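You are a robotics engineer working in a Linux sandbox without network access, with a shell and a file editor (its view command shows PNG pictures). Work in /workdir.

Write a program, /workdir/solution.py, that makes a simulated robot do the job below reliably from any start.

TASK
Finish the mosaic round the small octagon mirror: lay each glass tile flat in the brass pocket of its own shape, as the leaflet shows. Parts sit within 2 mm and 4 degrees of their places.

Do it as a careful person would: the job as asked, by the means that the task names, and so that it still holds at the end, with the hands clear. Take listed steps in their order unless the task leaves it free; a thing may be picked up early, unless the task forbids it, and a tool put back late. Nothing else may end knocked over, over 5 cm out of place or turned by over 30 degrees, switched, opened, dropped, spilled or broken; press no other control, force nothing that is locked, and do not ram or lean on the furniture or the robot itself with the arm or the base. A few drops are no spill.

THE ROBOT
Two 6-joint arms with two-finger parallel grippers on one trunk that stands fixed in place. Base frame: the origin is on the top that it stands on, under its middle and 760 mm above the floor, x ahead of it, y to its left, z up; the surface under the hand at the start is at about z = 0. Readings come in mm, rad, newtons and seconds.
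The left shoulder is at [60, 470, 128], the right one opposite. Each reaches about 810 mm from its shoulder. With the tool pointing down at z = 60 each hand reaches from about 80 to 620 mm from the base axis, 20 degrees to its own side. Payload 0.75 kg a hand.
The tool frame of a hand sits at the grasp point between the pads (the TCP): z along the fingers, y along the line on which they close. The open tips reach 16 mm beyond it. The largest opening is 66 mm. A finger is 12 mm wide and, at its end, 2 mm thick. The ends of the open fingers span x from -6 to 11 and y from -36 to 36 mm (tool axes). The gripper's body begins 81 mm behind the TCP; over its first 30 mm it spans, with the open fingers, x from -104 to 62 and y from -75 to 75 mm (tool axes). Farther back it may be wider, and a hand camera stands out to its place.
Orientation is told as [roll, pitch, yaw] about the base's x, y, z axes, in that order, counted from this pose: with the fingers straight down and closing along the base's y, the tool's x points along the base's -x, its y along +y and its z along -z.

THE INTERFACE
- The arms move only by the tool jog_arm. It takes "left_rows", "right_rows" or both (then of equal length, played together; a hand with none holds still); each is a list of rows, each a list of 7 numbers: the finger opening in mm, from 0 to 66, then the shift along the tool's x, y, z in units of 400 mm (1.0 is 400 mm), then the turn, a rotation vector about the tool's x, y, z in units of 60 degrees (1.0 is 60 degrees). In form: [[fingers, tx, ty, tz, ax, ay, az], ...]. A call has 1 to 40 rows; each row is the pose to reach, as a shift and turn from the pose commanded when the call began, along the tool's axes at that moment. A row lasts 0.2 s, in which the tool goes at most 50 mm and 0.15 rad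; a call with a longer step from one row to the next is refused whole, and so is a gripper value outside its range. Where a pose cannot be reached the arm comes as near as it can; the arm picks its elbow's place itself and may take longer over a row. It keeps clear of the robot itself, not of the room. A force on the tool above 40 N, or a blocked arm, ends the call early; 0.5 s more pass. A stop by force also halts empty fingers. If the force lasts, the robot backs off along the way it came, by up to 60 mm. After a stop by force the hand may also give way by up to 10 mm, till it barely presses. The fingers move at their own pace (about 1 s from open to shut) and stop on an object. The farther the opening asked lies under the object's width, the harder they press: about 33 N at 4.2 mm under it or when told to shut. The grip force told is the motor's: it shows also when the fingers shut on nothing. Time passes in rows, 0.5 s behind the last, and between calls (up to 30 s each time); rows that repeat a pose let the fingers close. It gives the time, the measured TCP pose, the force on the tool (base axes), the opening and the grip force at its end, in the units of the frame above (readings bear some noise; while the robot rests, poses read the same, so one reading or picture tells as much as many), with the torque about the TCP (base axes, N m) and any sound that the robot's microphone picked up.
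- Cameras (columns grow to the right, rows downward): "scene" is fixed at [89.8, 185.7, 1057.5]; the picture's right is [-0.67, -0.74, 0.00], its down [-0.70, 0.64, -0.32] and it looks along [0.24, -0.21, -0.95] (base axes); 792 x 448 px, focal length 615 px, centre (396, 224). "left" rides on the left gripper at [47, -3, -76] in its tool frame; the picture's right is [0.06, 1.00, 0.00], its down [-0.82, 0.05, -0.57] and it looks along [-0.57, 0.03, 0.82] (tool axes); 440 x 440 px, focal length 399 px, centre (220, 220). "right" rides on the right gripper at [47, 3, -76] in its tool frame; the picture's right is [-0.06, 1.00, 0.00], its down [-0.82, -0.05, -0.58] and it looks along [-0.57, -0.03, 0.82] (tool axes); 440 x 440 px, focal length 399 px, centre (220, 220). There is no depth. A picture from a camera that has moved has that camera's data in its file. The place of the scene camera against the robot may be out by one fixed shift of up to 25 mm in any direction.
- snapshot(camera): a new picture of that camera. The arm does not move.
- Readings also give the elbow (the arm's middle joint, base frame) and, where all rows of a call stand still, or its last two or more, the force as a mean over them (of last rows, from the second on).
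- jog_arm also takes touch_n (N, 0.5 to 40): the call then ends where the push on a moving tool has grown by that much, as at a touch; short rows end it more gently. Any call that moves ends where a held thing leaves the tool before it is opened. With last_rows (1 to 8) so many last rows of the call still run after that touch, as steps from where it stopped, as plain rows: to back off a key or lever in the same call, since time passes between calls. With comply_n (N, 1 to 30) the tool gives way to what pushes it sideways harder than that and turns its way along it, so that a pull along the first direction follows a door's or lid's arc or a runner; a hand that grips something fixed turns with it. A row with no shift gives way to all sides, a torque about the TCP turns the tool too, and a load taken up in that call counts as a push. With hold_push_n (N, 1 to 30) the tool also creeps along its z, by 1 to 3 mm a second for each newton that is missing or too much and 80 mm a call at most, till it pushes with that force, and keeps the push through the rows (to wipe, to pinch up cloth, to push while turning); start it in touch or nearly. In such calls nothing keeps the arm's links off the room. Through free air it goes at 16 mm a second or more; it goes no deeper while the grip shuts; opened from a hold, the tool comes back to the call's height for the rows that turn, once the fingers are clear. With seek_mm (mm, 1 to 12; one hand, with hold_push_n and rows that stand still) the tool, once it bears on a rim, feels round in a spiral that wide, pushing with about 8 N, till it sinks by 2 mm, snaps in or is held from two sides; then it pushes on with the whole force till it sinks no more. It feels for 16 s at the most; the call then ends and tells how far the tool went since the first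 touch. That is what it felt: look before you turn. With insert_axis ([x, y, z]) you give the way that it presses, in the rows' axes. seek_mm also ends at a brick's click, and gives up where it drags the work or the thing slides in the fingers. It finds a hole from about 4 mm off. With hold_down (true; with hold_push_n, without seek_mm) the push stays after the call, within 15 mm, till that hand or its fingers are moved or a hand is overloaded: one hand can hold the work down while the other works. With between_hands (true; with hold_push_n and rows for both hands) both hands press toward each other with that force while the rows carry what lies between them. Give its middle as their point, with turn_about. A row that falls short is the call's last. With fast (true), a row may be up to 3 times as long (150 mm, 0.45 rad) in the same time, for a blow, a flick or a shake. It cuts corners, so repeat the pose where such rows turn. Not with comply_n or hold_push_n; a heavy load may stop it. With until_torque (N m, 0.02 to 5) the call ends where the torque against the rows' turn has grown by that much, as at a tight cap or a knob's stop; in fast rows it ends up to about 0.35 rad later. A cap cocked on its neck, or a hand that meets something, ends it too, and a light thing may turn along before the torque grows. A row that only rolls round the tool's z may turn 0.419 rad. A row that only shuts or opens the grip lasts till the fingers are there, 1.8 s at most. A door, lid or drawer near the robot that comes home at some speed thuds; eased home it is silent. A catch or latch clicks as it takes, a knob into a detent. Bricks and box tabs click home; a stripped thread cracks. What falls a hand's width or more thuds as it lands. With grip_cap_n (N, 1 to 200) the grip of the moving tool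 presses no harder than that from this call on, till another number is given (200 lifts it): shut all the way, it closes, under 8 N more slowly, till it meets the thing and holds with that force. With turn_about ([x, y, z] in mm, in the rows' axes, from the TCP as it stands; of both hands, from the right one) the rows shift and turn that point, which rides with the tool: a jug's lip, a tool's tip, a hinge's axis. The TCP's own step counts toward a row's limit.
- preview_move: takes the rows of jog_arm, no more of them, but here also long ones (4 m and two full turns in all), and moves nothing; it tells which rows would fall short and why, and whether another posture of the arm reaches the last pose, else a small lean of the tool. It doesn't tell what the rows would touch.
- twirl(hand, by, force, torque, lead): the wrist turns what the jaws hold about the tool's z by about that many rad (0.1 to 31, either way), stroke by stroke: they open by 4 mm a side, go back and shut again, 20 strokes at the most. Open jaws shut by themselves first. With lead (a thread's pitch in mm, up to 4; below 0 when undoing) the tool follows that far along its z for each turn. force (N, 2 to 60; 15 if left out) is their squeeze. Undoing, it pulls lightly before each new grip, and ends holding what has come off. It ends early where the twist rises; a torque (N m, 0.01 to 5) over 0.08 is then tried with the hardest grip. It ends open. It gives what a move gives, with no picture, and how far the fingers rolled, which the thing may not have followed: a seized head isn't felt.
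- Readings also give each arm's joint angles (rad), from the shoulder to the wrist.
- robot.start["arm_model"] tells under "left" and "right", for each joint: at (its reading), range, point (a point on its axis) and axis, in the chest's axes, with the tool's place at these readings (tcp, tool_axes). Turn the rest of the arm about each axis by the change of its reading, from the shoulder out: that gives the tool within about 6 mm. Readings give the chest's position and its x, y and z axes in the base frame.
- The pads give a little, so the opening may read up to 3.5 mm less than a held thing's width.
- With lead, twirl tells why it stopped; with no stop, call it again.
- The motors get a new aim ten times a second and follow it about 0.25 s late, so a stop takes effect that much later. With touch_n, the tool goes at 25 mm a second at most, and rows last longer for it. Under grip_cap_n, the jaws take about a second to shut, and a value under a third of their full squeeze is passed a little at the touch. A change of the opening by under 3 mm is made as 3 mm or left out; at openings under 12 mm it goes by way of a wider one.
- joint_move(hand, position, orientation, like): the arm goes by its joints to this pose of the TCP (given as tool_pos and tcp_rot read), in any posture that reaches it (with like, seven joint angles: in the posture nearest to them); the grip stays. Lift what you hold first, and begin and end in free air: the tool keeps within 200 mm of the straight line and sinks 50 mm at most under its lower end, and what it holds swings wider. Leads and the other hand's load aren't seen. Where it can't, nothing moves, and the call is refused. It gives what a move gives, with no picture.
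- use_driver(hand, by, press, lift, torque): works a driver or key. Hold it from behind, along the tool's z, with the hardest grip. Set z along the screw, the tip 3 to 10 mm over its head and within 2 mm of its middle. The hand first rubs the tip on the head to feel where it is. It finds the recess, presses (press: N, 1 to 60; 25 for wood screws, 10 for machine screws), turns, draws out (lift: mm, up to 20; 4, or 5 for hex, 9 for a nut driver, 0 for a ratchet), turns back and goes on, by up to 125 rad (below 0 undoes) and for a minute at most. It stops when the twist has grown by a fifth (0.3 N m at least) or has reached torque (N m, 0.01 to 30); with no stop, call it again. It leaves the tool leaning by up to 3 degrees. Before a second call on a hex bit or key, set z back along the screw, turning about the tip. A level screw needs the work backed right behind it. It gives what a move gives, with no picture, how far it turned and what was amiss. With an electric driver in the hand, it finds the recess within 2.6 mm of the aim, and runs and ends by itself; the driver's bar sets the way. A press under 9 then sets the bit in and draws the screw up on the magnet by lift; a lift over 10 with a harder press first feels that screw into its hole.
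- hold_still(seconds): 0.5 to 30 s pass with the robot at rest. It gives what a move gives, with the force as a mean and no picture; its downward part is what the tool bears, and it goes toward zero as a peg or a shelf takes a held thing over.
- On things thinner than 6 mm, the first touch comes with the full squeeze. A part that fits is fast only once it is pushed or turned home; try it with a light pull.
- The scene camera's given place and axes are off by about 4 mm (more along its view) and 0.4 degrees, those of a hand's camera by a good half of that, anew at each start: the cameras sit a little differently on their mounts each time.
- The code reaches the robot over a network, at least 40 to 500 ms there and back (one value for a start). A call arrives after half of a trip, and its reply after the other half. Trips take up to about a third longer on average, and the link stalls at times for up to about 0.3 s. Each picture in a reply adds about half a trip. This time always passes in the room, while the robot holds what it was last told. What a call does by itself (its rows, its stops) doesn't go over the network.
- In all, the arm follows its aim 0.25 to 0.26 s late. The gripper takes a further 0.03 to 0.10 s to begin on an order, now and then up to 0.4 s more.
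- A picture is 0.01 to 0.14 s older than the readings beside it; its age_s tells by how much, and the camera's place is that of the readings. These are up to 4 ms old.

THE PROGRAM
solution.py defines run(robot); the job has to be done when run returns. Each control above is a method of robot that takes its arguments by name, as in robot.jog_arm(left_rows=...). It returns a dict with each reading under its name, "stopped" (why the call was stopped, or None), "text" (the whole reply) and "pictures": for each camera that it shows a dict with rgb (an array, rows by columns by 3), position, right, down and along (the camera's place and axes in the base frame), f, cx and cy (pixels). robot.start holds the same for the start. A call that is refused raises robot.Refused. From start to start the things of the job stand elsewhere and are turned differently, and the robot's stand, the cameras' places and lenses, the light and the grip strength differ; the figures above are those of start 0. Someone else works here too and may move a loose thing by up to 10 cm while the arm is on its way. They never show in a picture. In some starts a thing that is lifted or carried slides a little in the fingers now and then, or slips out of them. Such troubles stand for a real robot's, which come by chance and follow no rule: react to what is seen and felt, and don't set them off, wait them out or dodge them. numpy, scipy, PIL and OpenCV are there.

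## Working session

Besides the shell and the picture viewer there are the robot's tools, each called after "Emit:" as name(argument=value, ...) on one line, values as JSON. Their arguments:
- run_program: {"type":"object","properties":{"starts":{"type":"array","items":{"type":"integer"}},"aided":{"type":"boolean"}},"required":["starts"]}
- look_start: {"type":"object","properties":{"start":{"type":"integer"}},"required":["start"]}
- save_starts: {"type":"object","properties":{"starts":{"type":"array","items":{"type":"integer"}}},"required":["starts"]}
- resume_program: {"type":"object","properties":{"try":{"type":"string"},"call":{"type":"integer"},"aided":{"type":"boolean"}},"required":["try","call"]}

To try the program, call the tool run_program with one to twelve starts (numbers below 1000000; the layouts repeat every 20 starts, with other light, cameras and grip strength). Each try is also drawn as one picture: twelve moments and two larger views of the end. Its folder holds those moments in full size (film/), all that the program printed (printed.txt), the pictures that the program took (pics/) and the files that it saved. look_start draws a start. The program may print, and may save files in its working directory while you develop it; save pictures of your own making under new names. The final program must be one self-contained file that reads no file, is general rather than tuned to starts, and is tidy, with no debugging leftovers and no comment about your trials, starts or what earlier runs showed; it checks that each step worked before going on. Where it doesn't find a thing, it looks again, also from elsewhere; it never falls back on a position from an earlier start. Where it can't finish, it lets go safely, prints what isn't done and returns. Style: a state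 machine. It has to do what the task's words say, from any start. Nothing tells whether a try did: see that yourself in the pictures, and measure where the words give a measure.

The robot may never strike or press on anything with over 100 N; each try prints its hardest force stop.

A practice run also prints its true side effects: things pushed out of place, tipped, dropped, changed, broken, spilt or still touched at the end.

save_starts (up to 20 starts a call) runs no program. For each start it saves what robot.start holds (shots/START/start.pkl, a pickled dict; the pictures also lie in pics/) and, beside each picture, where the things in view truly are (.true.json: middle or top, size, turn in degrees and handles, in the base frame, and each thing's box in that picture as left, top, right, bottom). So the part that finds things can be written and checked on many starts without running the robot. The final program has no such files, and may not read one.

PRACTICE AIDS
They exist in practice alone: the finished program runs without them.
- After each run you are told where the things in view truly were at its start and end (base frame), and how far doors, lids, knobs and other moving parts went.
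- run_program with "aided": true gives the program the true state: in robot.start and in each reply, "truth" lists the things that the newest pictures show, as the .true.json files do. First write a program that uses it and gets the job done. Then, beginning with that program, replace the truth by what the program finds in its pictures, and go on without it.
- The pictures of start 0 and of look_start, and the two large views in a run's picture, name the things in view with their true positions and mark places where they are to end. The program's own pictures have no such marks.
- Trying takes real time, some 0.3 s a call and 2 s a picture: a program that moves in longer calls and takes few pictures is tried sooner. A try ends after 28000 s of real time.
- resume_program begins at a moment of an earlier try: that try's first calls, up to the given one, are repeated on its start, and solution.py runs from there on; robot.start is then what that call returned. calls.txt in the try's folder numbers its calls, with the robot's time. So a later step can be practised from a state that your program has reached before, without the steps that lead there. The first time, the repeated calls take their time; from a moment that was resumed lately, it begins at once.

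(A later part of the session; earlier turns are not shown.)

View /workdir/v/a.png

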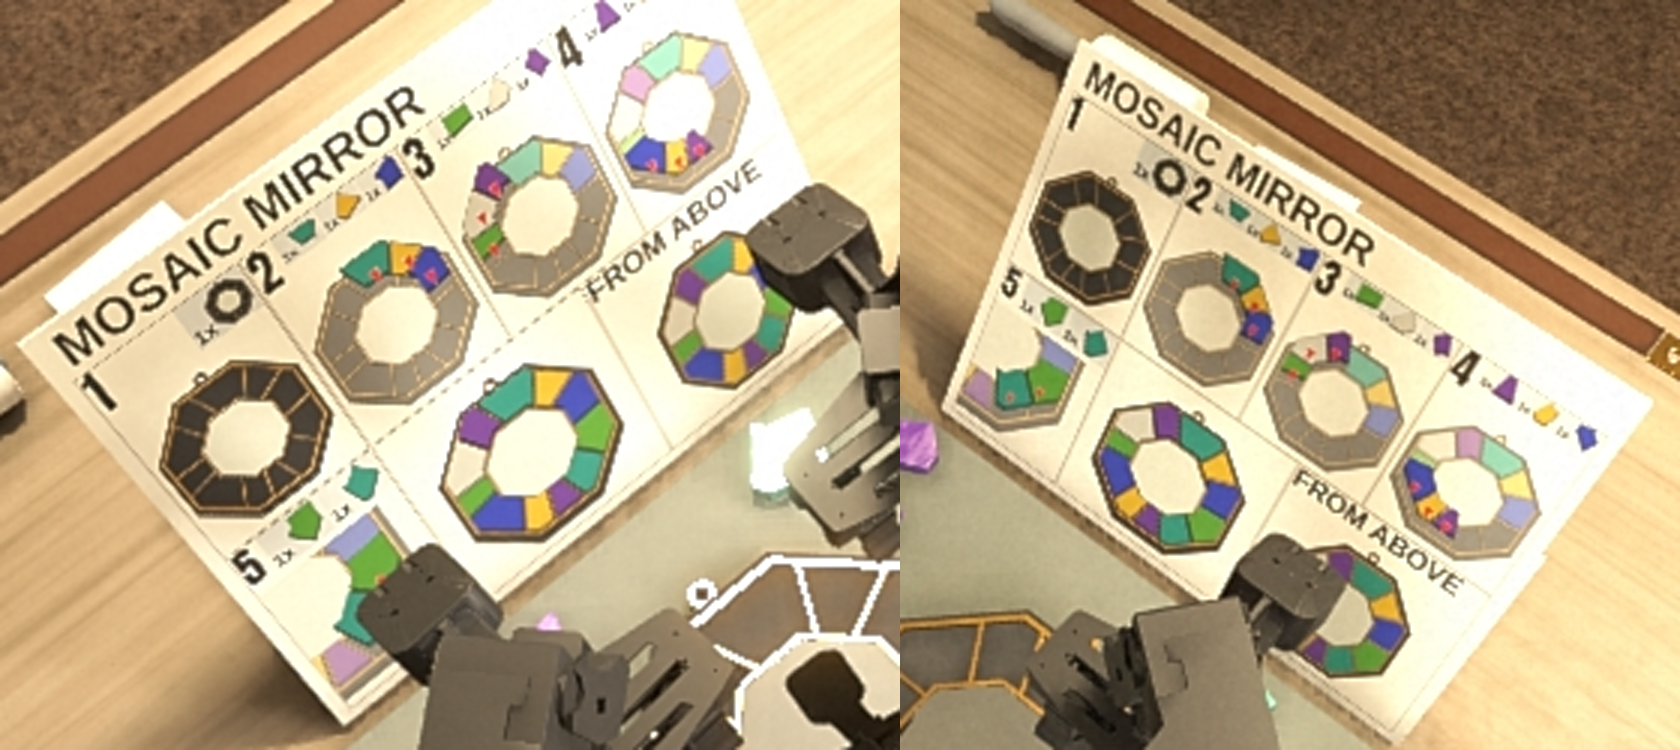

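View /workdir/v/b.png

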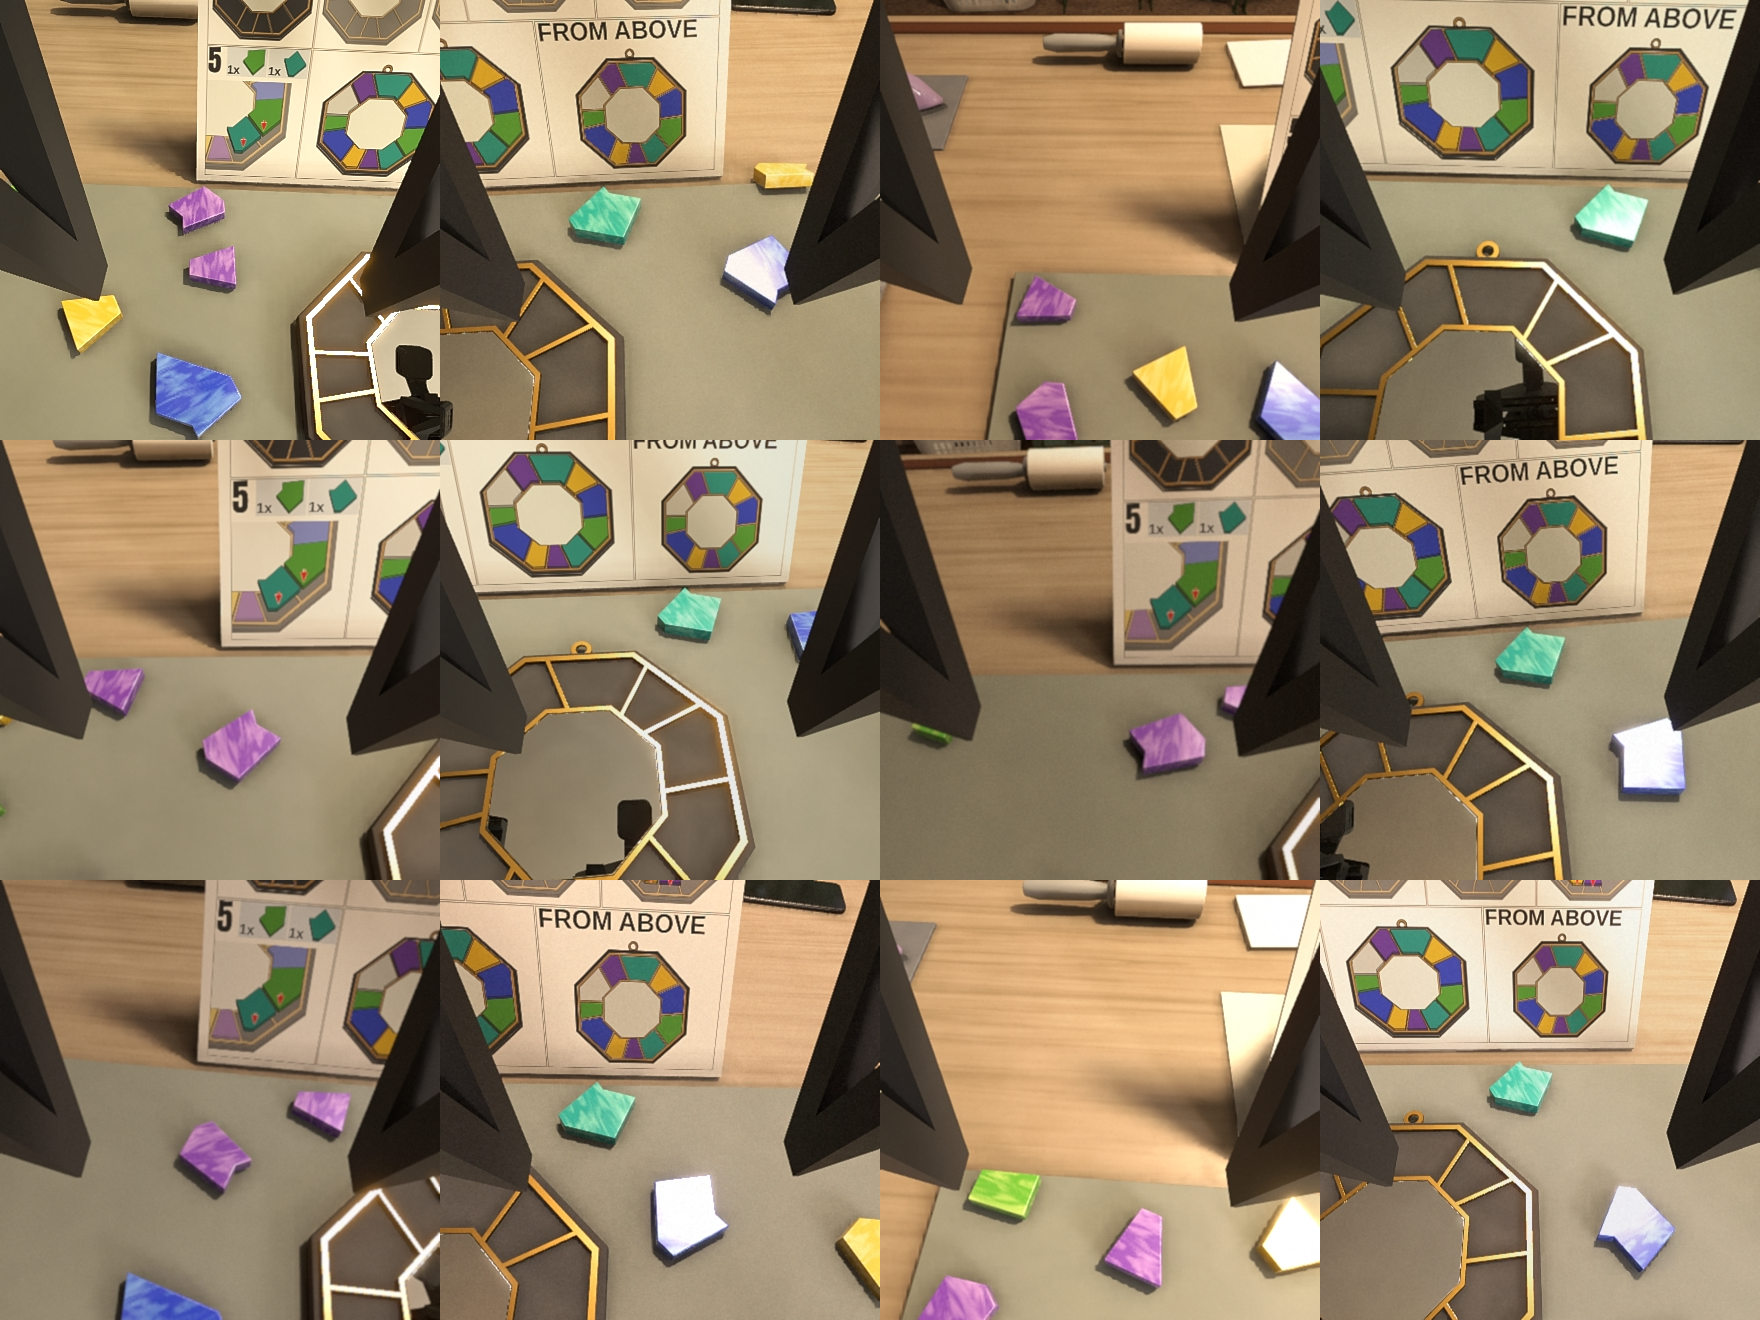

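```bash
cd /workdir; cat > solution.py <<'E'
import numpy as np, pickle, time
from scipy.spatial.transform import Rotation as Rot
R0=np.diag([-1.,1,-1])
def rot(rpy): return Rot.from_euler('xyz',rpy).as_matrix()@R0
LOG=[]
def run(robot):
    st={'r':robot.start}
    def pose(h): return np.array(st['r'][h+'_tool_pos']),rot(st['r'][h+'_tcp_rot'])
    def move(h,p,R,g=66,hold=0):
        p0,Rm=pose(h)
        d=Rm.T@(np.array(p)-p0); w=Rot.from_matrix(Rm.T@R).as_rotvec()
        n=int(max(1,np.ceil(np.linalg.norm(d)/40),np.ceil(np.linalg.norm(w)/0.14)))
        rows=[[g,*(d*(i+1)/n/400),*(w*(i+1)/n/(np.pi/3))] for i in range(n)]
        rows+= [rows[-1]]*hold
        t=time.time()
        r=robot.jog_arm(**{h+'_rows':[[float(x) for x in r] for r in rows]})
        st['r']={**st['r'],**r}
        p1,R1=pose(h)
        print(h,'n',n,'t',r['time'],'real',round(time.time()-t,2),'err',np.round(p1-p,1),np.round(np.degrees(Rot.from_matrix(R1@R.T).as_rotvec()),2),r['stopped'],list(r['pictures']),r[h+'_contact_force'])
        return r
    def snap(c,tag):
        t=time.time()
        r=robot.snapshot(camera=c)
        print('snap',tag,round(time.time()-t,2),list(r.keys()))
        LOG.append((tag,c,{**st['r'],**r}))
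        return r
    r=move('right',[300,-330,230],rot([0,0,0]))
    print(r['text']); print(r.keys())
    r=move('left',[330,0,200],rot([0,0,0]))
    print(snap('left','a')['text'])
    snap('scene','s')
    move('left',[300,0,170],rot([0,0.3,0])); snap('left','b')
    move('left',[300,0,170],rot([0,0.55,0])); snap('left','c')
    move('left',[330,0,170],rot([0,0.55,-1.0])); snap('left','d')
    move('left',[330,0,120],rot([0,0.55,-1.0])); snap('left','e')
    move('left',[330,50,120],rot([0,0.0,-1.57])); snap('left','f')
    move('left',[330,75,60],rot([0,0.0,0]),g=43); snap('left','g')
    move('left',[330,75,60],rot([0,0.0,0]),g=0,hold=5); snap('left','h')
    move('left',[330,75,120],rot([0,0.0,0]),g=66,hold=5); snap('left','i')
    print(robot.preview_move(left_rows=[[66,0,0,0,0,0,3.0]])['text'])
    print(robot.preview_move(left_rows=[[66,0,0,0,0,0,-3.0]]))
    r=robot.joint_move(hand='left',position=[300,330,230],orientation=[0,0,0]); st['r']={**st['r'],**r}; print(r['text'])
    snap('left','j')
    move('right',[330,0,170],rot([0,0.55,1.0])); snap('right','k')
    move('right',[330,0,120],rot([0,0.55,1.0])); snap('right','l')
    move('right',[330,-50,120],rot([0,0.0,1.57])); snap('right','m')
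    pickle.dump(LOG,open('log.pkl','wb'))
E
```

```text
(no output)
```

Emit:
run_program(starts=[0], aided=true)

```text
start 0: the program ran to its end; ended at 29 s after 30 calls; force stops 0; side effects: none; picture: runs/002_start0/film.png
truly, at the start (base frame, mm): small octagon mirror middle [338.0, 0.0, 18.0], turned -90.0 degrees; blue glass tile middle [378.0, -189.0, 16.0], turned 16.0 degrees; yellow glass tile middle [434.0, 392.0, 16.0], turned -145.0 degrees; teal glass tile middle [278.0, -269.0, 16.0], turned -20.0 degrees; purple glass tile middle [441.0, 199.0, 16.0], turned -152.0 degrees; white glass tile middle [233.0, -172.0, 16.0], turned -145.0 degrees; green glass tile middle [486.0, 300.0, 16.0], turned 157.0 degrees; blue glass tile middle [339.0, 204.0, 16.0], turned 155.0 degrees; purple glass tile middle [486.0, 100.0, 16.0], turned -15.0 degrees; teal glass tile middle [484.0, -102.0, 16.0], turned -150.0 degrees; green glass tile middle [152.0, 14.0, 10.0], turned -132.0 degrees; mosaic work board middle [350.0, 0.0, 5.0], turned -90.0 degrees; leaflet middle [630.0, 0.0, 133.0], turned -90.0 degrees
truly, at the end (base frame, mm): small octagon mirror middle [338.0, 0.0, 18.0], turned -90.0 degrees; yellow glass tile middle [434.0, 392.0, 16.0], turned -145.0 degrees; teal glass tile middle [278.0, -269.0, 16.0], turned -20.0 degrees; purple glass tile middle [441.0, 199.0, 16.0], turned -152.0 degrees; white glass tile middle [233.0, -172.0, 16.0], turned -145.0 degrees; green glass tile middle [486.0, 300.0, 16.0], turned 157.0 degrees; blue glass tile middle [339.0, 204.0, 16.0], turned 155.0 degrees; yellow glass tile middle [432.0, -359.0, 16.0], turned -56.0 degrees; purple glass tile middle [486.0, 100.0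, 16.0], turned -15.0 degrees; teal glass tile middle [484.0, -102.0, 16.0], turned -150.0 degrees; green glass tile middle [152.0, 14.0, 10.0], turned -132.0 degrees; mosaic work board middle [350.0, 0.0, 5.0], turned -90.0 degrees; leaflet middle [630.0, 0.0, 133.0], turned -90.0 degrees
truly, parts that move: laptop lid turns from 0 (shut) to 125 (open) degrees: 110.1 at the start, 110.1 to 110.1 on the way, 110.1 at the end
s tile', 'centre': [432.0, -359.0, 16.0], 'size': [44.0, 53.0, 13.0], 'yaw': -56.0, 'tilt': 0, 'foot_top_z': [9.0, 22.0]}, {'name': 'purple glass tile', 'centre': [486.0, 100.0, 16.0], 'size': [40.0, 43.0, 13.0], 'yaw': -15.0, 'tilt': 0, 'foot_top_z': [9.0, 22.0]}, {'name': 'teal glass tile', 'centre': [484.0, -102.0, 16.0], 'size': [56.0, 63.0, 13.0], 'yaw': -150.0, 'tilt': 0, 'foot_top_z': [9.0, 22.0]}, {'name': 'green glass tile', 'centre': [152.0, 14.0, 10.0], 'size': [53.0, 63.0, 13.0], 'yaw': -132.0, 'tilt': 11, 'foot_top_z': [-4.0, 24.0]}, {'name': 'mosaic work board', 'centre': [350.0, 0.0, 5.0], 'size': [860.0, 340.0, 9.0], 'yaw': -90.0, 'tilt': 0, 'foot_top_z': [0.0, 9.0]}, {'name': 'leaflet', 'centre': [630.0, 0.0, 133.0], 'size': [420.0, 193.0, 265.0], 'yaw': -90.0, 'tilt': 0, 'foot_top_z': [0.0, 265.0]}, {'name': 'laptop lid', 'centre': [568.0, -673.0, 120.0], 'handles': [[605.0, -664.0, 225.0]], 'moves': 'turns', 'axis': [-0.21, 0.98, 0.0], 'pivot': [529.0, -681.0, 18.0], 'now': 110.1, 'shut_open': [0.0, 125.0]}, {'name': 'laptop', 'centre': [422.0, -704.0, 8.0], 'size': [330.0, 225.0, 16.0], 'yaw': -78.0, 'tilt': 0, 'foot_top_z': [0.0, 16.0], 'handles': [[458.0, -866.0, 9.0], [387.0, -543.0, 9.0]]}], 'pictures': {}}
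time: 22.9
left_tool_pos: [301.8, 328.3, 224.9]
left_tcp_rot: [0.003, 0.012, 0.005]
left_contact_force: [6.7, -4.3, 3.1]
left_moment: [-0.11, -0.18, 0.02]
left_grip_width: 66.0
left_finger_force: 0.1
left_joint angles: [0.529, -0.251, 0.0, 1.852, 0.003, 1.555, 0.532]
left_elbow: [45.0, 478.9, 433.1]
right_tool_pos: [300.5, -330.6, 228.7]
right_tcp_rot: [0.009, 0.002, 0.0]
right_contact_force: [3.3, 1.7, -0.1]
right_moment: [-0.06, -0.01, -0.04]
right_grip_width: 66.0
right_finger_force: 0.1
right_joint angles: [0.518, -0.271, 0.0, 1.855, 0.009, 1.553, 0.518]
right_elbow: [40.1, -480.9, 432.8]
chest position: [0.1, 0.1, 127.9]
chest axes: [[1.0, 0.0001, 0.0], [-0.0001, 1.0, 0.0], [0.0, 0.0, 1.0]]
snap j 0.44 ['stopped', 'text', 'taken', 'truth', 'pictures']
right n 9 t 25.4 real 1.39 err [ -9.7 -87.3  15. ] [  4.13  -8.12 -14.7 ] None [] [-11.0, -15.5, -7.1]
snap k 0.43 ['stopped', 'text', 'taken', 'truth', 'pictures']
right n 3 t 26.6 real 0.68 err [ -8.9 -85.8  62. ] [  4.    -7.68 -14.29] None [] [-7.8, -9.8, -4.4]
snap l 0.51 ['stopped', 'text', 'taken', 'truth', 'pictures']
right n 7 t 29.0 real 1.4 err [ 1.8  0.9 -9.5] [-1.03  0.4  -0.18] None [] [9.7, 13.5, 0.9]
snap m 0.48 ['stopped', 'text', 'taken', 'truth', 'pictures']
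```

```bash
cd /workdir; ls runs/002_start0 runs/002_start0/*/ | head -80; cut -c1-330 runs/002_start0/printed.txt | head -60; cat runs/002_start0/calls.txt | cut -c1-150 | head -12
```

```text
runs/002_start0:
calls.txt
film
film.png
log.pkl
pics
printed.txt
solution.py

runs/002_start0/film/:
00_0s.png
01_4s.png
02_4s.png
03_9s.png
04_9s.png
05_16s.png
06_16s.png
07_21s.png
08_21s.png
09_27s.png
10_27s.png
11_29s.png

runs/002_start0/pics/:
000_left.json
000_left.png
000_right.json
000_right.png
000_scene.json
000_scene.png
003_left.json
003_left.png
004_scene.json
004_scene.png
006_left.json
006_left.png
008_left.json
008_left.png
010_left.json
010_left.png
012_left.json
012_left.png
015_left.json
015_left.png
018_left.json
018_left.png
020_left.json
020_left.png
022_left.json
022_left.png
027_left.json
027_left.png
029_right.json
029_right.png
032_right.json
032_right.png
034_right.json
034_right.png
right n 7 t 2.1 real 1.48 err [ 2.4  0.7 -1.1] [0.4 0.  0. ] None [] [7.1, 4.4, 2.9]
time: 2.1
left_tool_pos: [321.9, 144.2, 221.7]
left_tcp_rot: [0.014, 0.01, -0.005]
left_contact_force: [0.6, 0.5, -0.1]
left_moment: [-0.11, 0.0, -0.02]
left_grip_width: 66.0
left_finger_force: 0.2
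left_joint angles: [0.894, 0.213, 0.0, 1.316, 0.0, 1.63, 0.888]
left_elbow: [136.0, 375.2, 408.9]
right_tool_pos: [302.4, -329.3, 228.9]
right_tcp_rot: [0.007, 0.0, 0.0]
right_contact_force: [7.1, 4.4, 2.9]
right_moment: [0.02, -0.22, 0.03]
right_grip_width: 66.0
right_finger_force: 0.1
right_joint angles: [0.522, -0.262, 0.0, 1.848, 0.005, 1.553, 0.52]
right_elbow: [42.1, -479.9, 432.9]
right joints allow a turn about the tool's z of: [2.443, -3.491]
chest position: [0.1, 0.1, 127.9]
chest axes: [[1.0, 0.0, 0.0], [0.0, 1.0, 0.0], [0.0, 0.0, 1.0]]
dict_keys(['stopped', 'text', 'time', 'left_tool_pos', 'left_tcp_rot', 'left_contact_force', 'left_moment', 'left_grip_width', 'left_finger_force', 'left_joint angles', 'left_elbow', 'right_tool_pos', 'right_tcp_rot', 'right_contact_force', 'right_moment', 'right_grip_width', 'right_finger_force', 'right_joint angles', 'right_el
left n 4 t 3.8 real 1.15 err [-0.7  1.8 -3.5] [ 0.57  0.4  -0.23] None [] [-3.3, 7.5, -2.4]
snap a 0.48 ['stopped', 'text', 'taken', 'truth', 'pictures']
taken
snap s 0.71 ['stopped', 'text', 'taken', 'truth', 'pictures']
left n 3 t 5.6 real 0.97 err [ 0.7 -5.  -0.3] [-0.55 -0.92 -0.06] None [] [3.8, -5.3, 0.6]
snap b 0.46 ['stopped', 'text', 'taken', 'truth', 'pictures']
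left n 2 t 6.8 real 0.68 err [ 0.  -4.1 -3. ] [ -0.19 -14.32   0.27] None [] [5.0, -6.9, 0.6]
snap c 0.42 ['stopped', 'text', 'taken', 'truth', 'pictures']
left n 8 t 7.9 real 0.7 err [-30.   -3.4  -3.6] [ -7.13 -12.98  56.76] None [] [4.1, -7.3, 1.3]
snap d 0.44 ['stopped', 'text', 'taken', 'truth', 'pictures']
left n 8 t 9.1 real 0.7 err [-30.5  -2.3  46.8] [ -7.15 -12.81  55.97] None [] [-1.3, 1.7, -2.3]
snap e 0.54 ['stopped', 'text', 'taken', 'truth', 'pictures']
left n 12 t 12.7 real 2.29 err [ 0.3 -0.2 -5. ] [ 0.4   0.63 -0.06] None [] [9.2, -14.6, 0.8]
snap f 0.46 ['stopped', 'text', 'taken', 'truth', 'pictures']
left n 12 t 16.1 real 2.18 err [-0.1 -1.   0.4] [-0.12 -0.17 -0.4 ] None [] [6.5, -10.5, -2.5]
snap g 0.55 ['stopped', 'text', 'taken', 'truth', 'pictures']
left n 1 t 18.3 real 1.21 err [-0.2  0.7  1. ] [ 0.23 -0.   -0.11] None [] [2.4, -2.9, -2.9]
snap h 0.47 ['stopped', 'text', 'taken', 'truth', 'pictures']
left n 2 t 20.6 real 1.34 err [ 0.7  2.  -3.1] [0.23 0.4  0.4 ] None [] [1.8, -2.1, -4.6]
snap i 0.45 ['stopped', 'text', 'taken', 'truth', 'pictures']
every row is in reach
{'stopped': None, 'text': 'left hand would fall short: row 1 (row 1: joint 6 at its end (1 is at the shoulder); short by 1.0 mm and 1.047 rad; another posture of the arm reaches the last pose)', 'left hand would fall short': 'row 1 (row 1: joint 6 at its end (1 is at the shoulder); short by 1.0 mm and 1.047 rad; another posture 
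time: 22.9
left_tool_pos: [301.8, 328.3, 224.9]
left_tcp_rot: [0.003, 0.012, 0.005]
left_contact_force: [6.7, -4.3, 3.1]
left_moment: [-0.11, -0.18, 0.02]
left_grip_width: 66.0
left_finger_force: 0.1
left_joint angles: [0.529, -0.251, 0.0, 1.852, 0.003, 1.555, 0.532]
left_elbow: [45.0, 478.9, 433.1]
right_tool_pos: [300.5, -330.6, 228.7]
right_tcp_rot: [0.009, 0.002, 0.0]
right_contact_force: [3.3, 1.7, -0.1]
right_moment: [-0.06, -0.01, -0.04]
right_grip_width: 66.0
right_finger_force: 0.1
right_joint angles: [0.518, -0.271, 0.0, 1.855, 0.009, 1.553, 0.518]
1 2.1 s jog_arm
2 3.8 s jog_arm
3 4.0 s snapshot
4 4.2 s snapshot
5 5.6 s jog_arm
6 5.8 s snapshot
7 6.8 s jog_arm
8 6.9 s snapshot
9 7.9 s jog_arm
10 8.1 s snapshot
11 9.1 s jog_arm
12 9.4 s snapshot
```

View /workdir/runs/002_start0/film.png

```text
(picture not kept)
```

```bash
cd /workdir; python3 -c "
import pickle,cv2,numpy as np
L=pickle.load(open('runs/002_start0/log.pkl','rb'))
base=set(L[0][2].keys())
ims=[]
for tag,c,r in L:
    print(tag,c,{k:v for k,v in r.items() if k not in base}, r[c+'_joint angles'] if c!='scene' else '')
    if c!='scene' and tag not in 'ce':
        im=r['pictures'][c]['rgb'][:,:,::-1].copy(); cv2.putText(im,tag,(10,30),0,1,(0,0,255),2); ims.append(im)
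ims+= [ims[-1]*0]*(12-len(ims))
cv2.imwrite('v/b.png',np.vstack([np.hstack(ims[i*4:i*4+4]) for i in range(3)]))
"
```

```text
a left {} [1.049, 0.871, 0.0, 0.288, 0.002, 1.997, 1.045]
s scene {} 
b left {} [1.011, 0.941, 0.0, 0.274, 0.279, 2.058, 1.122]
c left {'left hand out of reach, approached as far as the arm can': 'row 1 (row 1: the arm is stretched; short by 2.0 mm and 0.122 rad)'} [1.007, 0.939, 0.0, 0.288, 0.29, 2.056, 1.127]
d left {'left hand out of reach, approached as far as the arm can': 'row 1 (row 1: the arm is stretched; short by 4.0 mm and 0.122 rad)'} [1.007, 0.937, 0.0, 0.293, 0.29, 2.058, 1.119]
e left {'left hand out of reach, approached as far as the arm can': 'row 1 (row 1: the arm is stretched; short by 5.0 mm and 0.105 rad)'} [1.007, 0.939, 0.0, 0.29, 0.288, 2.065, 1.107]
f left {'left hand out of reach, approached as far as the arm can': 'row 1 (row 1: the arm is stretched; short by 5.0 mm and 0.105 rad)'} [0.998, 0.538, 0.0, 1.169, 0.005, 1.447, -0.576]
g left {'left hand out of reach, approached as far as the arm can': 'row 1 (row 1: the arm is stretched; short by 5.0 mm and 0.105 rad)'} [0.972, 0.503, 0.0, 1.415, -0.002, 1.222, 0.967]
h left {'left hand out of reach, approached as far as the arm can': 'row 1 (row 1: the arm is stretched; short by 5.0 mm and 0.105 rad)', 'left_mean force': [2.37, -3.69, -3.34], 'right_mean force': [3.0, 1.99, 0.95]} [0.97, 0.501, 0.0, 1.417, 0.0, 1.227, 0.969]
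i left {'left hand out of reach, approached as far as the arm can': 'row 1 (row 1: the arm is stretched; short by 5.0 mm and 0.105 rad)', 'left_mean force': [0.78, -1.33, -4.56], 'right_mean force': [2.49, 1.62, 0.88]} [0.967, 0.449, 0.0, 1.309, 0.003, 1.391, 0.97]
j left {'left hand out of reach, approached as far as the arm can': 'row 1 (row 1: the arm is stretched; short by 5.0 mm and 0.105 rad)', 'left_mean force': [0.78, -1.33, -4.56], 'right_mean force': [2.49, 1.62, 0.88]} [0.529, -0.251, 0.0, 1.852, 0.003, 1.555, 0.532]
k right {'left hand out of reach, approached as far as the arm can': 'row 1 (row 1: the arm is stretched; short by 5.0 mm and 0.105 rad)', 'left_mean force': [0.78, -1.33, -4.56], 'right_mean force': [2.49, 1.62, 0.88], 'right hand out of reach, approached as far as the arm can': 'row 7 (row 7: joint 5 at its end (1 is at the shoulder); short by 13.0 mm and 0.052 rad)'} [0.96, 0.75, 0.0, 0.613, 0.038, 2.185, 0.25]
l right {'left hand out of reach, approached as far as the arm can': 'row 1 (row 1: the arm is stretched; short by 5.0 mm and 0.105 rad)', 'left_mean force': [0.78, -1.33, -4.56], 'right_mean force': [2.49, 1.62, 0.88], 'right hand out of reach, approached as far as the arm can': 'row 1 (row 1: joint 5 at its end (1 is at the shoulder); short by 32.0 mm and 0.087 rad)'} [0.96, 0.77, 0.0, 0.592, 0.04, 2.196, 0.241]
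m right {'left hand out of reach, approached as far as the arm can': 'row 1 (row 1: the arm is stretched; short by 5.0 mm and 0.105 rad)', 'left_mean force': [0.78, -1.33, -4.56], 'right_mean force': [2.49, 1.62, 0.88], 'right hand out of reach, approached as far as the arm can': 'row 1 (row 1: joint 5 at its end (1 is at the shoulder); short by 32.0 mm and 0.087 rad)'} [0.998, 0.552, 0.0, 1.161, -0.003, 1.45, -0.569]
```

View /workdir/v/b.png

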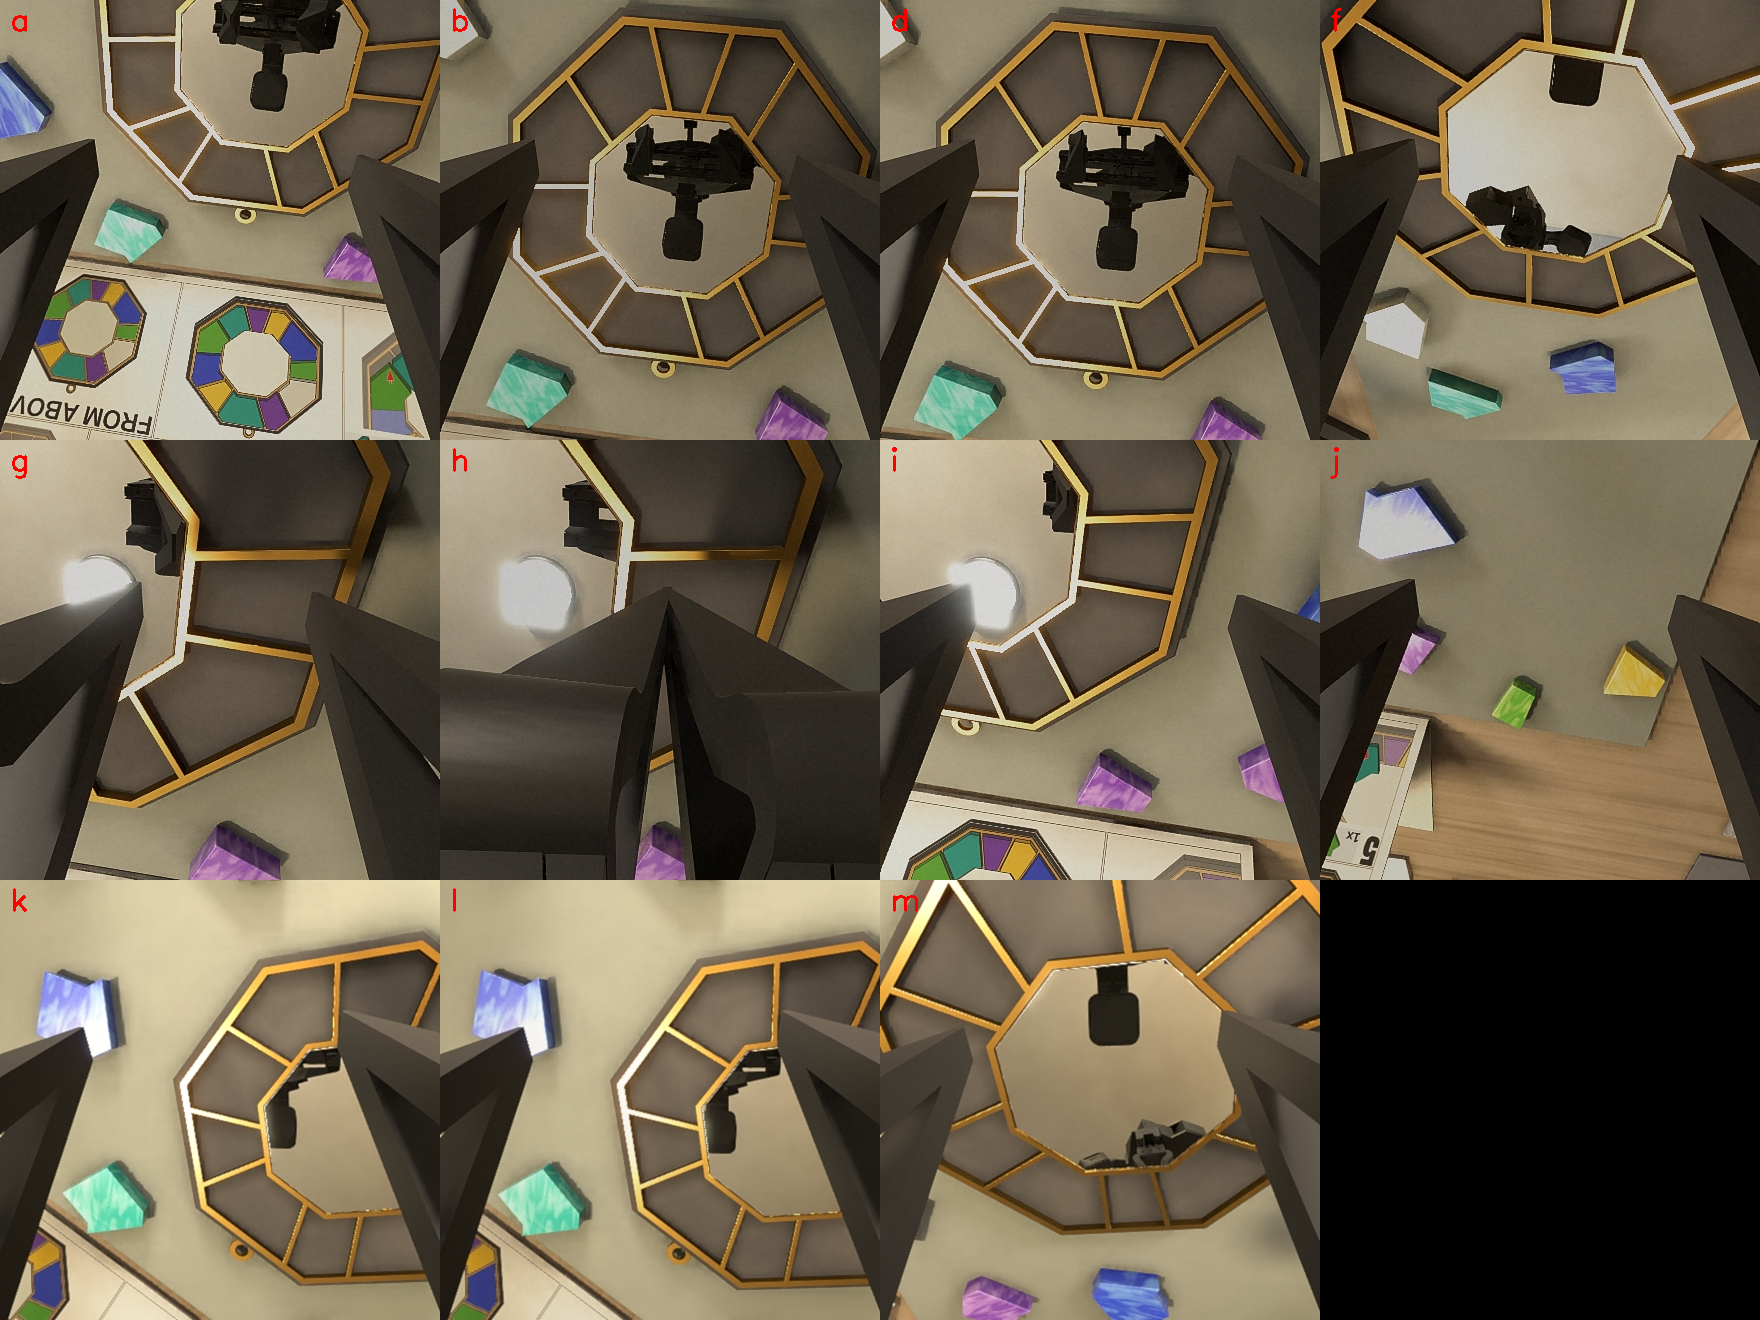

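```bash
cd /workdir; mkdir -p dev; cat > dev/kin.py <<'E'
import numpy as np, pickle, time
from scipy.spatial.transform import Rotation as Rot
R0=np.diag([-1.,1,-1])
def rot(rpy): return Rot.from_euler('xyz',rpy).as_matrix()@R0
def rpy(R): return Rot.from_matrix(R@R0.T).as_euler('xyz')
def T(p,R=np.eye(3)):
    M=np.eye(4); M[:3,:3]=R; M[:3,3]=p; return M
def rv(w): return Rot.from_rotvec(w).as_matrix()
def lg(R): return Rot.from_matrix(R).as_rotvec()
inv=np.linalg.inv
L1=305.85;A1=0.196;L2=300.;L3=199.8
def sh(h): return np.array([60,470. if h=='left' else -470.,128])
def Rx(a): return rv([a,0,0])
def Ry(a): return rv([0,a,0])
def Rz(a): return rv([0,0,a])
def fk(h,q):
    s=-1 if h=='left' else 1
    Ra=Rz(s*q[0]); p=sh(h)+Ra@Ry(q[1]+A1)@[0,0,L1]
    Rf=Ra@Ry(q[1]+q[2]); p=p+Rf@[0,0,L2]
    R=Rf@Rz(s*q[3])@Ry(q[4])@Rz(s*q[5])
    return T(p+R@[0,0,L3],R)
def ik(h,M):
    s=-1 if h=='left' else 1
    w=M[:3,3]-L3*M[:3,2]-sh(h)
    a=np.arctan2(w[1],w[0]); r=np.hypot(w[0],w[1]); d=np.linalg.norm(w)
    c=(d*d-L1*L1-L2*L2)/(2*L1*L2)
    if c>1: return None
    e=np.arccos(c)
    up=np.arctan2(r,w[2])-np.arctan2(L2*np.sin(e),L1+L2*c)
    q2=up-A1; q3=e+A1
    W=(Rz(a)@Ry(q2+q3)).T@M[:3,:3]
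    q5=np.arccos(np.clip(W[2,2],-1,1)); q4=np.arctan2(W[1,2],W[0,2]); q6=np.arctan2(W[2,1],-W[2,0])
    return np.array([s*a,q2,q3,s*q4,q5,s*q6])
def ok(h,M):
    q=ik(h,M)
    return q is not None and q[2]>0.5 and q[4]<2.1 and abs(q[5])<2.9
def rd(r,h): return T(r[h+'_tool_pos'],rot(r[h+'_tcp_rot']))
def jq(r,h): return np.array(r[h+'_joint angles'])[[0,1,3,4,5,6]]
E
cat > dev/t1.py <<'E'
from kin import *
L=pickle.load(open('../runs/002_start0/log.pkl','rb'))
np.set_printoptions(precision=4,suppress=True,linewidth=160)
for tag,c,r in L:
    if c=='scene': continue
    M=rd(r,c); q=jq(r,c); p=r['pictures'][c]
    C=T(p['position'],np.array([p['right'],p['down'],p['along']]).T)
    print(tag,ik(c,M)-q,(fk(c,q)-M)[:3,3], (inv(M)@C)[:3,3],lg((inv(M)@C)[:3,:3]))
E
cd dev; python3 t1.py; cd ..
cat dev/kin.py > solution.py; cat >> solution.py <<'E'
LOG=[]
def run(robot):
    rng=np.random.default_rng(1)
    st={'r':robot.start}; cmd={}
    def jm(h,M):
        st['r']=robot.joint_move(hand=h,position=[float(x) for x in M[:3,3]],orientation=[float(x) for x in rpy(M[:3,:3])]); cmd[h]=M
    def move(h,M,g=66,hold=0):
        qa,qb=ik(h,cmd[h]),ik(h,M)
        n=1
        while True:
            Ms=[fk(h,qa+(qb-qa)*i/n) for i in range(n+1)]
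            if all(np.linalg.norm((a-b)[:3,3])<35 and np.linalg.norm(lg(a[:3,:3].T@b[:3,:3]))<0.14 for a,b in zip(Ms,Ms[1:])): break
            n+=1
        Ms=Ms[1:]+[Ms[-1]]*hold
        while Ms:
            part,Ms=Ms[:20],Ms[20:]
            rows=[]
            for m in part:
                D=inv(cmd[h])@m; rows.append([float(x) for x in [g,*(D[:3,3]/400),*(lg(D[:3,:3])/(np.pi/3))]])
            r=robot.jog_arm(**{h+'_rows':rows}); cmd[h]=part[-1]; st['r']=r
            ex={k:v for k,v in r.items() if 'reach' in k}
            if r['stopped'] or ex: print('!!',r['stopped'],ex)
    def log(h,tag,snap=True):
        r={k:v for k,v in st['r'].items() if k!='truth'}
        if snap: r['pictures']=robot.snapshot(camera=h)['pictures']
        LOG.append((tag,h,r,cmd[h].copy()))
    park={'left':T([300,330,200],R0),'right':T([300,-330,200],R0)}
    for h in park: jm(h,park[h])
    for h,s in (('left',1),('right',-1)):
        poses=[]
        while len(poses)<26:
            yaw=rng.uniform(-2.8,2.8)-s*1.0; R=rot([rng.uniform(-.2,.2),rng.uniform(-.2,.35),yaw]); z=rng.uniform(75,170)
            tgt=np.array([330+rng.uniform(-50,50),rng.uniform(-50,50),27])
            al=R@[-0.57,0,0.82]; off=R@[47,0,-76]
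            d=(z+off[2]-27)/-al[2]
            M=T(tgt-al*d-off,R)
            if ok(h,M) and M[0,3]<420 and M[0,3]>180: poses.append((yaw,M))
        poses.sort(key=lambda a:a[0]+rng.normal()*0.4)
        for _,M in poses:
            move(h,M); log(h,'cal')
        B=T([330,s*78,70],R0)
        move(h,B,g=45); log(h,'s0')
        for i in range(3):
            st['r']=robot.hold_still(seconds=1.0); log(h,'still')
        for ax in range(3):
            for k,o in enumerate([2,4,6,8,6,4,2,0,-2,-4,-2,0]):
                M=B.copy(); M[ax,3]+=o; move(h,M,g=45); log(h,'step%d'%ax)
        for k,o in enumerate([1,2,3,4,3,2,1,0,-1,-2]):
            M=B.copy(); M[:3,:3]=Rz(np.radians(o))@R0; move(h,M,g=45); log(h,'yaw')
        move(h,T([330,s*78,150],R0))
        move(h,park[h])
    pickle.dump(LOG,open('log.pkl','wb'))
E
```

```text
a [-0.0006  0.0009 -0.0038 -0.0009  0.0007 -0.0001] [-0.5124 -0.0277 -0.5519] [ 45.776   -4.1751 -70.6266] [-0.4942 -0.4545  1.46  ]
b [-0.0002 -0.0012  0.0009 -0.0016 -0.0012  0.0005] [-0.3704 -0.0688 -0.3225] [ 46.7453  -2.4537 -75.9235] [-0.489  -0.4589  1.46  ]
c [ 0.0001 -0.004   0.0093 -0.0014 -0.0046 -0.0003] [ 0.0126 -0.0878  0.3707] [ 46.6512  -2.1377 -76.0005] [-0.492  -0.4604  1.4596]
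d [ 0.      0.0112 -0.0194 -0.0007  0.0098  0.0038] [-0.4349  0.0199  0.8205] [ 46.6589  -1.9876 -76.1694] [-0.4908 -0.4615  1.4584]
e [-0.      0.0023 -0.0037  0.0004  0.0019  0.0005] [-0.0203  0.0387  0.2045] [ 46.5371  -1.9903 -75.9523] [-0.4923 -0.4612  1.4582]
f [-0.001  -0.0006 -0.0004  0.0005  0.0005  0.0013] [-0.3497 -0.2082 -0.4231] [ 47.8333  -2.6462 -76.0425] [-0.4907 -0.4589  1.4613]
g [ 0.0011 -0.0013  0.0016  0.0006 -0.0021 -0.0004] [ 0.52    0.3717 -0.1564] [ 46.661   -1.9799 -75.8365] [-0.4921 -0.4607  1.4585]
h [ 0.0017 -0.0004 -0.0006 -0.0024  0.0009  0.0015] [ 0.2712  0.2118 -0.3627] [ 46.4949  -2.2902 -75.7098] [-0.4904 -0.4611  1.4593]
i [-0.0009 -0.     -0.0004  0.0006  0.0002  0.0025] [-0.2702 -0.1224 -0.1226] [ 46.8507  -2.0719 -75.9828] [-0.4919 -0.4613  1.4597]
j [-0.0014 -0.0014  0.0001  0.0005 -0.0013  0.0005] [-0.227  -0.2116 -0.3506] [ 46.9226  -2.4436 -75.45  ] [-0.4916 -0.4589  1.4603]
k [ 0.      0.0013 -0.001   0.0001  0.     -0.0001] [-0.0666 -0.1775  0.3824] [ 47.5607   3.3458 -75.1273] [-0.4714 -0.4978  1.5711]
l [-0.0003 -0.0019  0.0009  0.0005 -0.0025  0.0014] [-0.1559 -0.1825 -0.5105] [ 47.7592   3.3651 -75.3381] [-0.4691 -0.4982  1.5732]
m [ 0.0009 -0.0011 -0.0001 -0.0008 -0.0013  0.0015] [ 0.0858 -0.4178 -0.5673] [ 47.1677   3.7501 -74.8387] [-0.4709 -0.4999  1.5729]
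```

Emit:
run_program(starts=[0,1,2], aided=true)

```text
start 0: the program ran to its end; ended at 249 s after 312 calls; force stops 0; side effects: none; picture: runs/003_start0/film.png
truly, at the start (base frame, mm): small octagon mirror middle [338.0, 0.0, 18.0], turned -90.0 degrees; blue glass tile middle [378.0, -189.0, 16.0], turned 16.0 degrees; yellow glass tile middle [434.0, 392.0, 16.0], turned -145.0 degrees; teal glass tile middle [278.0, -269.0, 16.0], turned -20.0 degrees; purple glass tile middle [441.0, 199.0, 16.0], turned -152.0 degrees; white glass tile middle [233.0, -172.0, 16.0], turned -145.0 degrees; green glass tile middle [486.0, 300.0, 16.0], turned 157.0 degrees; blue glass tile middle [339.0, 204.0, 16.0], turned 155.0 degrees; purple glass tile middle [486.0, 100.0, 16.0], turned -15.0 degrees; teal glass tile middle [484.0, -102.0, 16.0], turned -150.0 degrees; green glass tile middle [152.0, 14.0, 10.0], turned -132.0 degrees; mosaic work board middle [350.0, 0.0, 5.0], turned -90.0 degrees; leaflet middle [630.0, 0.0, 133.0], turned -90.0 degrees
truly, at the end (base frame, mm): small octagon mirror middle [338.0, 0.0, 18.0], turned -90.0 degrees; blue glass tile middle [378.0, -189.0, 16.0], turned 16.0 degrees; teal glass tile middle [278.0, -269.0, 16.0], turned -20.0 degrees; purple glass tile middle [441.0, 199.0, 16.0], turned -152.0 degrees; white glass tile middle [233.0, -172.0, 16.0], turned -145.0 degrees; green glass tile middle [486.0, 300.0, 16.0], turned 157.0 degrees; blue glass tile middle [339.0, 204.0, 16.0], turned 155.0 degrees; yellow glass tile middle [432.0, -359.0, 16.0], turned -56.0 degrees; purple glass tile middle [486.0, 100.0, 16.0], turned -15.0 degrees; teal glass tile middle [484.0,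 -102.0, 16.0], turned -150.0 degrees; green glass tile middle [152.0, 14.0, 10.0], turned -132.0 degrees; mosaic work board middle [350.0, 0.0, 5.0], turned -90.0 degrees; laptop middle [422.0, -704.0, 8.0], turned -78.0 degrees; laptop lid middle [568.0, -673.0, 120.0], turned to 110.1 degrees (shut 0.0, open 125.0)
truly, parts that move: laptop lid turns from 0 (shut) to 125 (open) degrees: 110.1 at the start, 110.1 to 110.1 on the way, 110.1 at the end

start 1: the program ran to its end; ended at 215 s after 312 calls; force stops 0; side effects: none; picture: runs/003_start1/film.png
truly, at the start (base frame, mm): small octagon mirror middle [338.0, 0.0, 18.0], turned -90.0 degrees; blue glass tile middle [420.0, -223.0, 16.0], turned 23.0 degrees; yellow glass tile middle [367.0, 294.0, 16.0], turned 75.0 degrees; teal glass tile middle [331.0, -378.0, 16.0], turned 162.0 degrees; purple glass tile middle [487.0, 207.0, 16.0], turned -175.0 degrees; white glass tile middle [242.0, -181.0, 16.0], turned 50.0 degrees; green glass tile middle [481.0, 393.0, 16.0], turned -13.0 degrees; blue glass tile middle [317.0, 201.0, 16.0], turned 120.0 degrees; yellow glass tile middle [525.0, -266.0, 14.0], turned -165.0 degrees; purple glass tile middle [422.0, 188.0, 16.0], turned 3.0 degrees; teal glass tile middle [484.0, -102.0, 16.0], turned -150.0 degrees; green glass tile middle [169.0, 198.0, 13.0], turned -161.0 degrees; mosaic work board middle [350.0, 0.0, 5.0], turned -90.0 degrees; leaflet middle [630.0, 0.0, 133.0], turned -90.0 degrees
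truly, at the end (base frame, mm): small octagon mirror middle [338.0, 0.0, 18.0], turned -90.0 degrees; blue glass tile middle [420.0, -223.0, 16.0], turned 23.0 degrees; yellow glass tile middle [367.0, 294.0, 16.0], turned 75.0 degrees; teal glass tile middle [331.0, -378.0, 16.0], turned 162.0 degrees; purple glass tile middle [487.0, 207.0, 16.0], turned -175.0 degrees; white glass tile middle [242.0, -181.0, 16.0], turned 50.0 degrees; green glass tile middle [481.0, 393.0, 16.0], turned -13.0 degrees; blue glass tile middle [317.0, 201.0, 16.0], turned 120.0 degrees; yellow glass tile middle [525.0, -266.0, 14.0], turned -165.0 degrees; purple glass tile middle [422.0, 188.0, 16.0], turned 3.0 degrees; teal glass tile middle [484.0, -102.0, 16.0], turned -150.0 degrees; green glass tile middle [169.0, 198.0, 13.0], turned -161.0 degrees; mosaic work board middle [350.0, 0.0, 5.0], turned -90.0 degrees; laptop middle [422.0, -704.0, 8.0], turned -78.0 degrees; laptop lid middle [568.0, -673.0, 120.0], turned to 110.1 degrees (shut 0.0, open 125.0)
truly, parts that move: laptop lid turns from 0 (shut) to 125 (open) degrees: 110.1 at the start, 110.1 to 110.1 on the way, 110.1 at the end

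start 2: the program ran to its end; ended at 290 s after 312 calls; force stops 0; side effects: none; picture: runs/003_start2/film.png
truly, at the start (base frame, mm): small octagon mirror middle [338.0, 0.0, 18.0], turned -90.0 degrees; blue glass tile middle [469.0, -228.0, 16.0], turned 140.0 degrees; yellow glass tile middle [428.0, 296.0, 16.0], turned -19.0 degrees; teal glass tile middle [318.0, -304.0, 16.0], turned 134.0 degrees; purple glass tile middle [392.0, 385.0, 16.0], turned -92.0 degrees; white glass tile middle [200.0, -194.0, 16.0], turned 39.0 degrees; green glass tile middle [305.0, 403.0, 16.0], turned -166.0 degrees; blue glass tile middle [406.0, 199.0, 16.0], turned 88.0 degrees; yellow glass tile middle [435.0, -341.0, 16.0], turned -161.0 degrees; purple glass tile middle [485.0, 393.0, 16.0], turned 163.0 degrees; teal glass tile middle [484.0, -102.0, 16.0], turned -150.0 degrees; green glass tile middle [148.0, 87.0, 7.0], turned -1.0 degrees; mosaic work board middle [350.0, 0.0, 5.0], turned -90.0 degrees; leaflet middle [630.0, 0.0, 133.0], turned -90.0 degrees
truly, at the end (base frame, mm): small octagon mirror middle [338.0, 0.0, 18.0], turned -90.0 degrees; blue glass tile middle [469.0, -228.0, 16.0], turned 140.0 degrees; yellow glass tile middle [428.0, 296.0, 16.0], turned -19.0 degrees; teal glass tile middle [318.0, -304.0, 16.0], turned 134.0 degrees; purple glass tile middle [392.0, 385.0, 16.0], turned -92.0 degrees; white glass tile middle [200.0, -194.0, 16.0], turned 39.0 degrees; green glass tile middle [305.0, 403.0, 16.0], turned -166.0 degrees; blue glass tile middle [406.0, 199.0, 16.0], turned 88.0 degrees; yellow glass tile middle [435.0, -341.0, 16.0], turned -161.0 degrees; purple glass tile middle [485.0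, 393.0, 16.0], turned 163.0 degrees; teal glass tile middle [484.0, -102.0, 16.0], turned -150.0 degrees; green glass tile middle [148.0, 87.0, 7.0], turned -1.0 degrees; mosaic work board middle [350.0, 0.0, 5.0], turned -90.0 degrees; laptop middle [422.0, -704.0, 8.0], turned -78.0 degrees; laptop lid middle [568.0, -673.0, 120.0], turned to 110.1 degrees (shut 0.0, open 125.0)
truly, parts that move: laptop lid turns from 0 (shut) to 125 (open) degrees: 110.1 at the start, 110.1 to 110.1 on the way, 110.1 at the end
```

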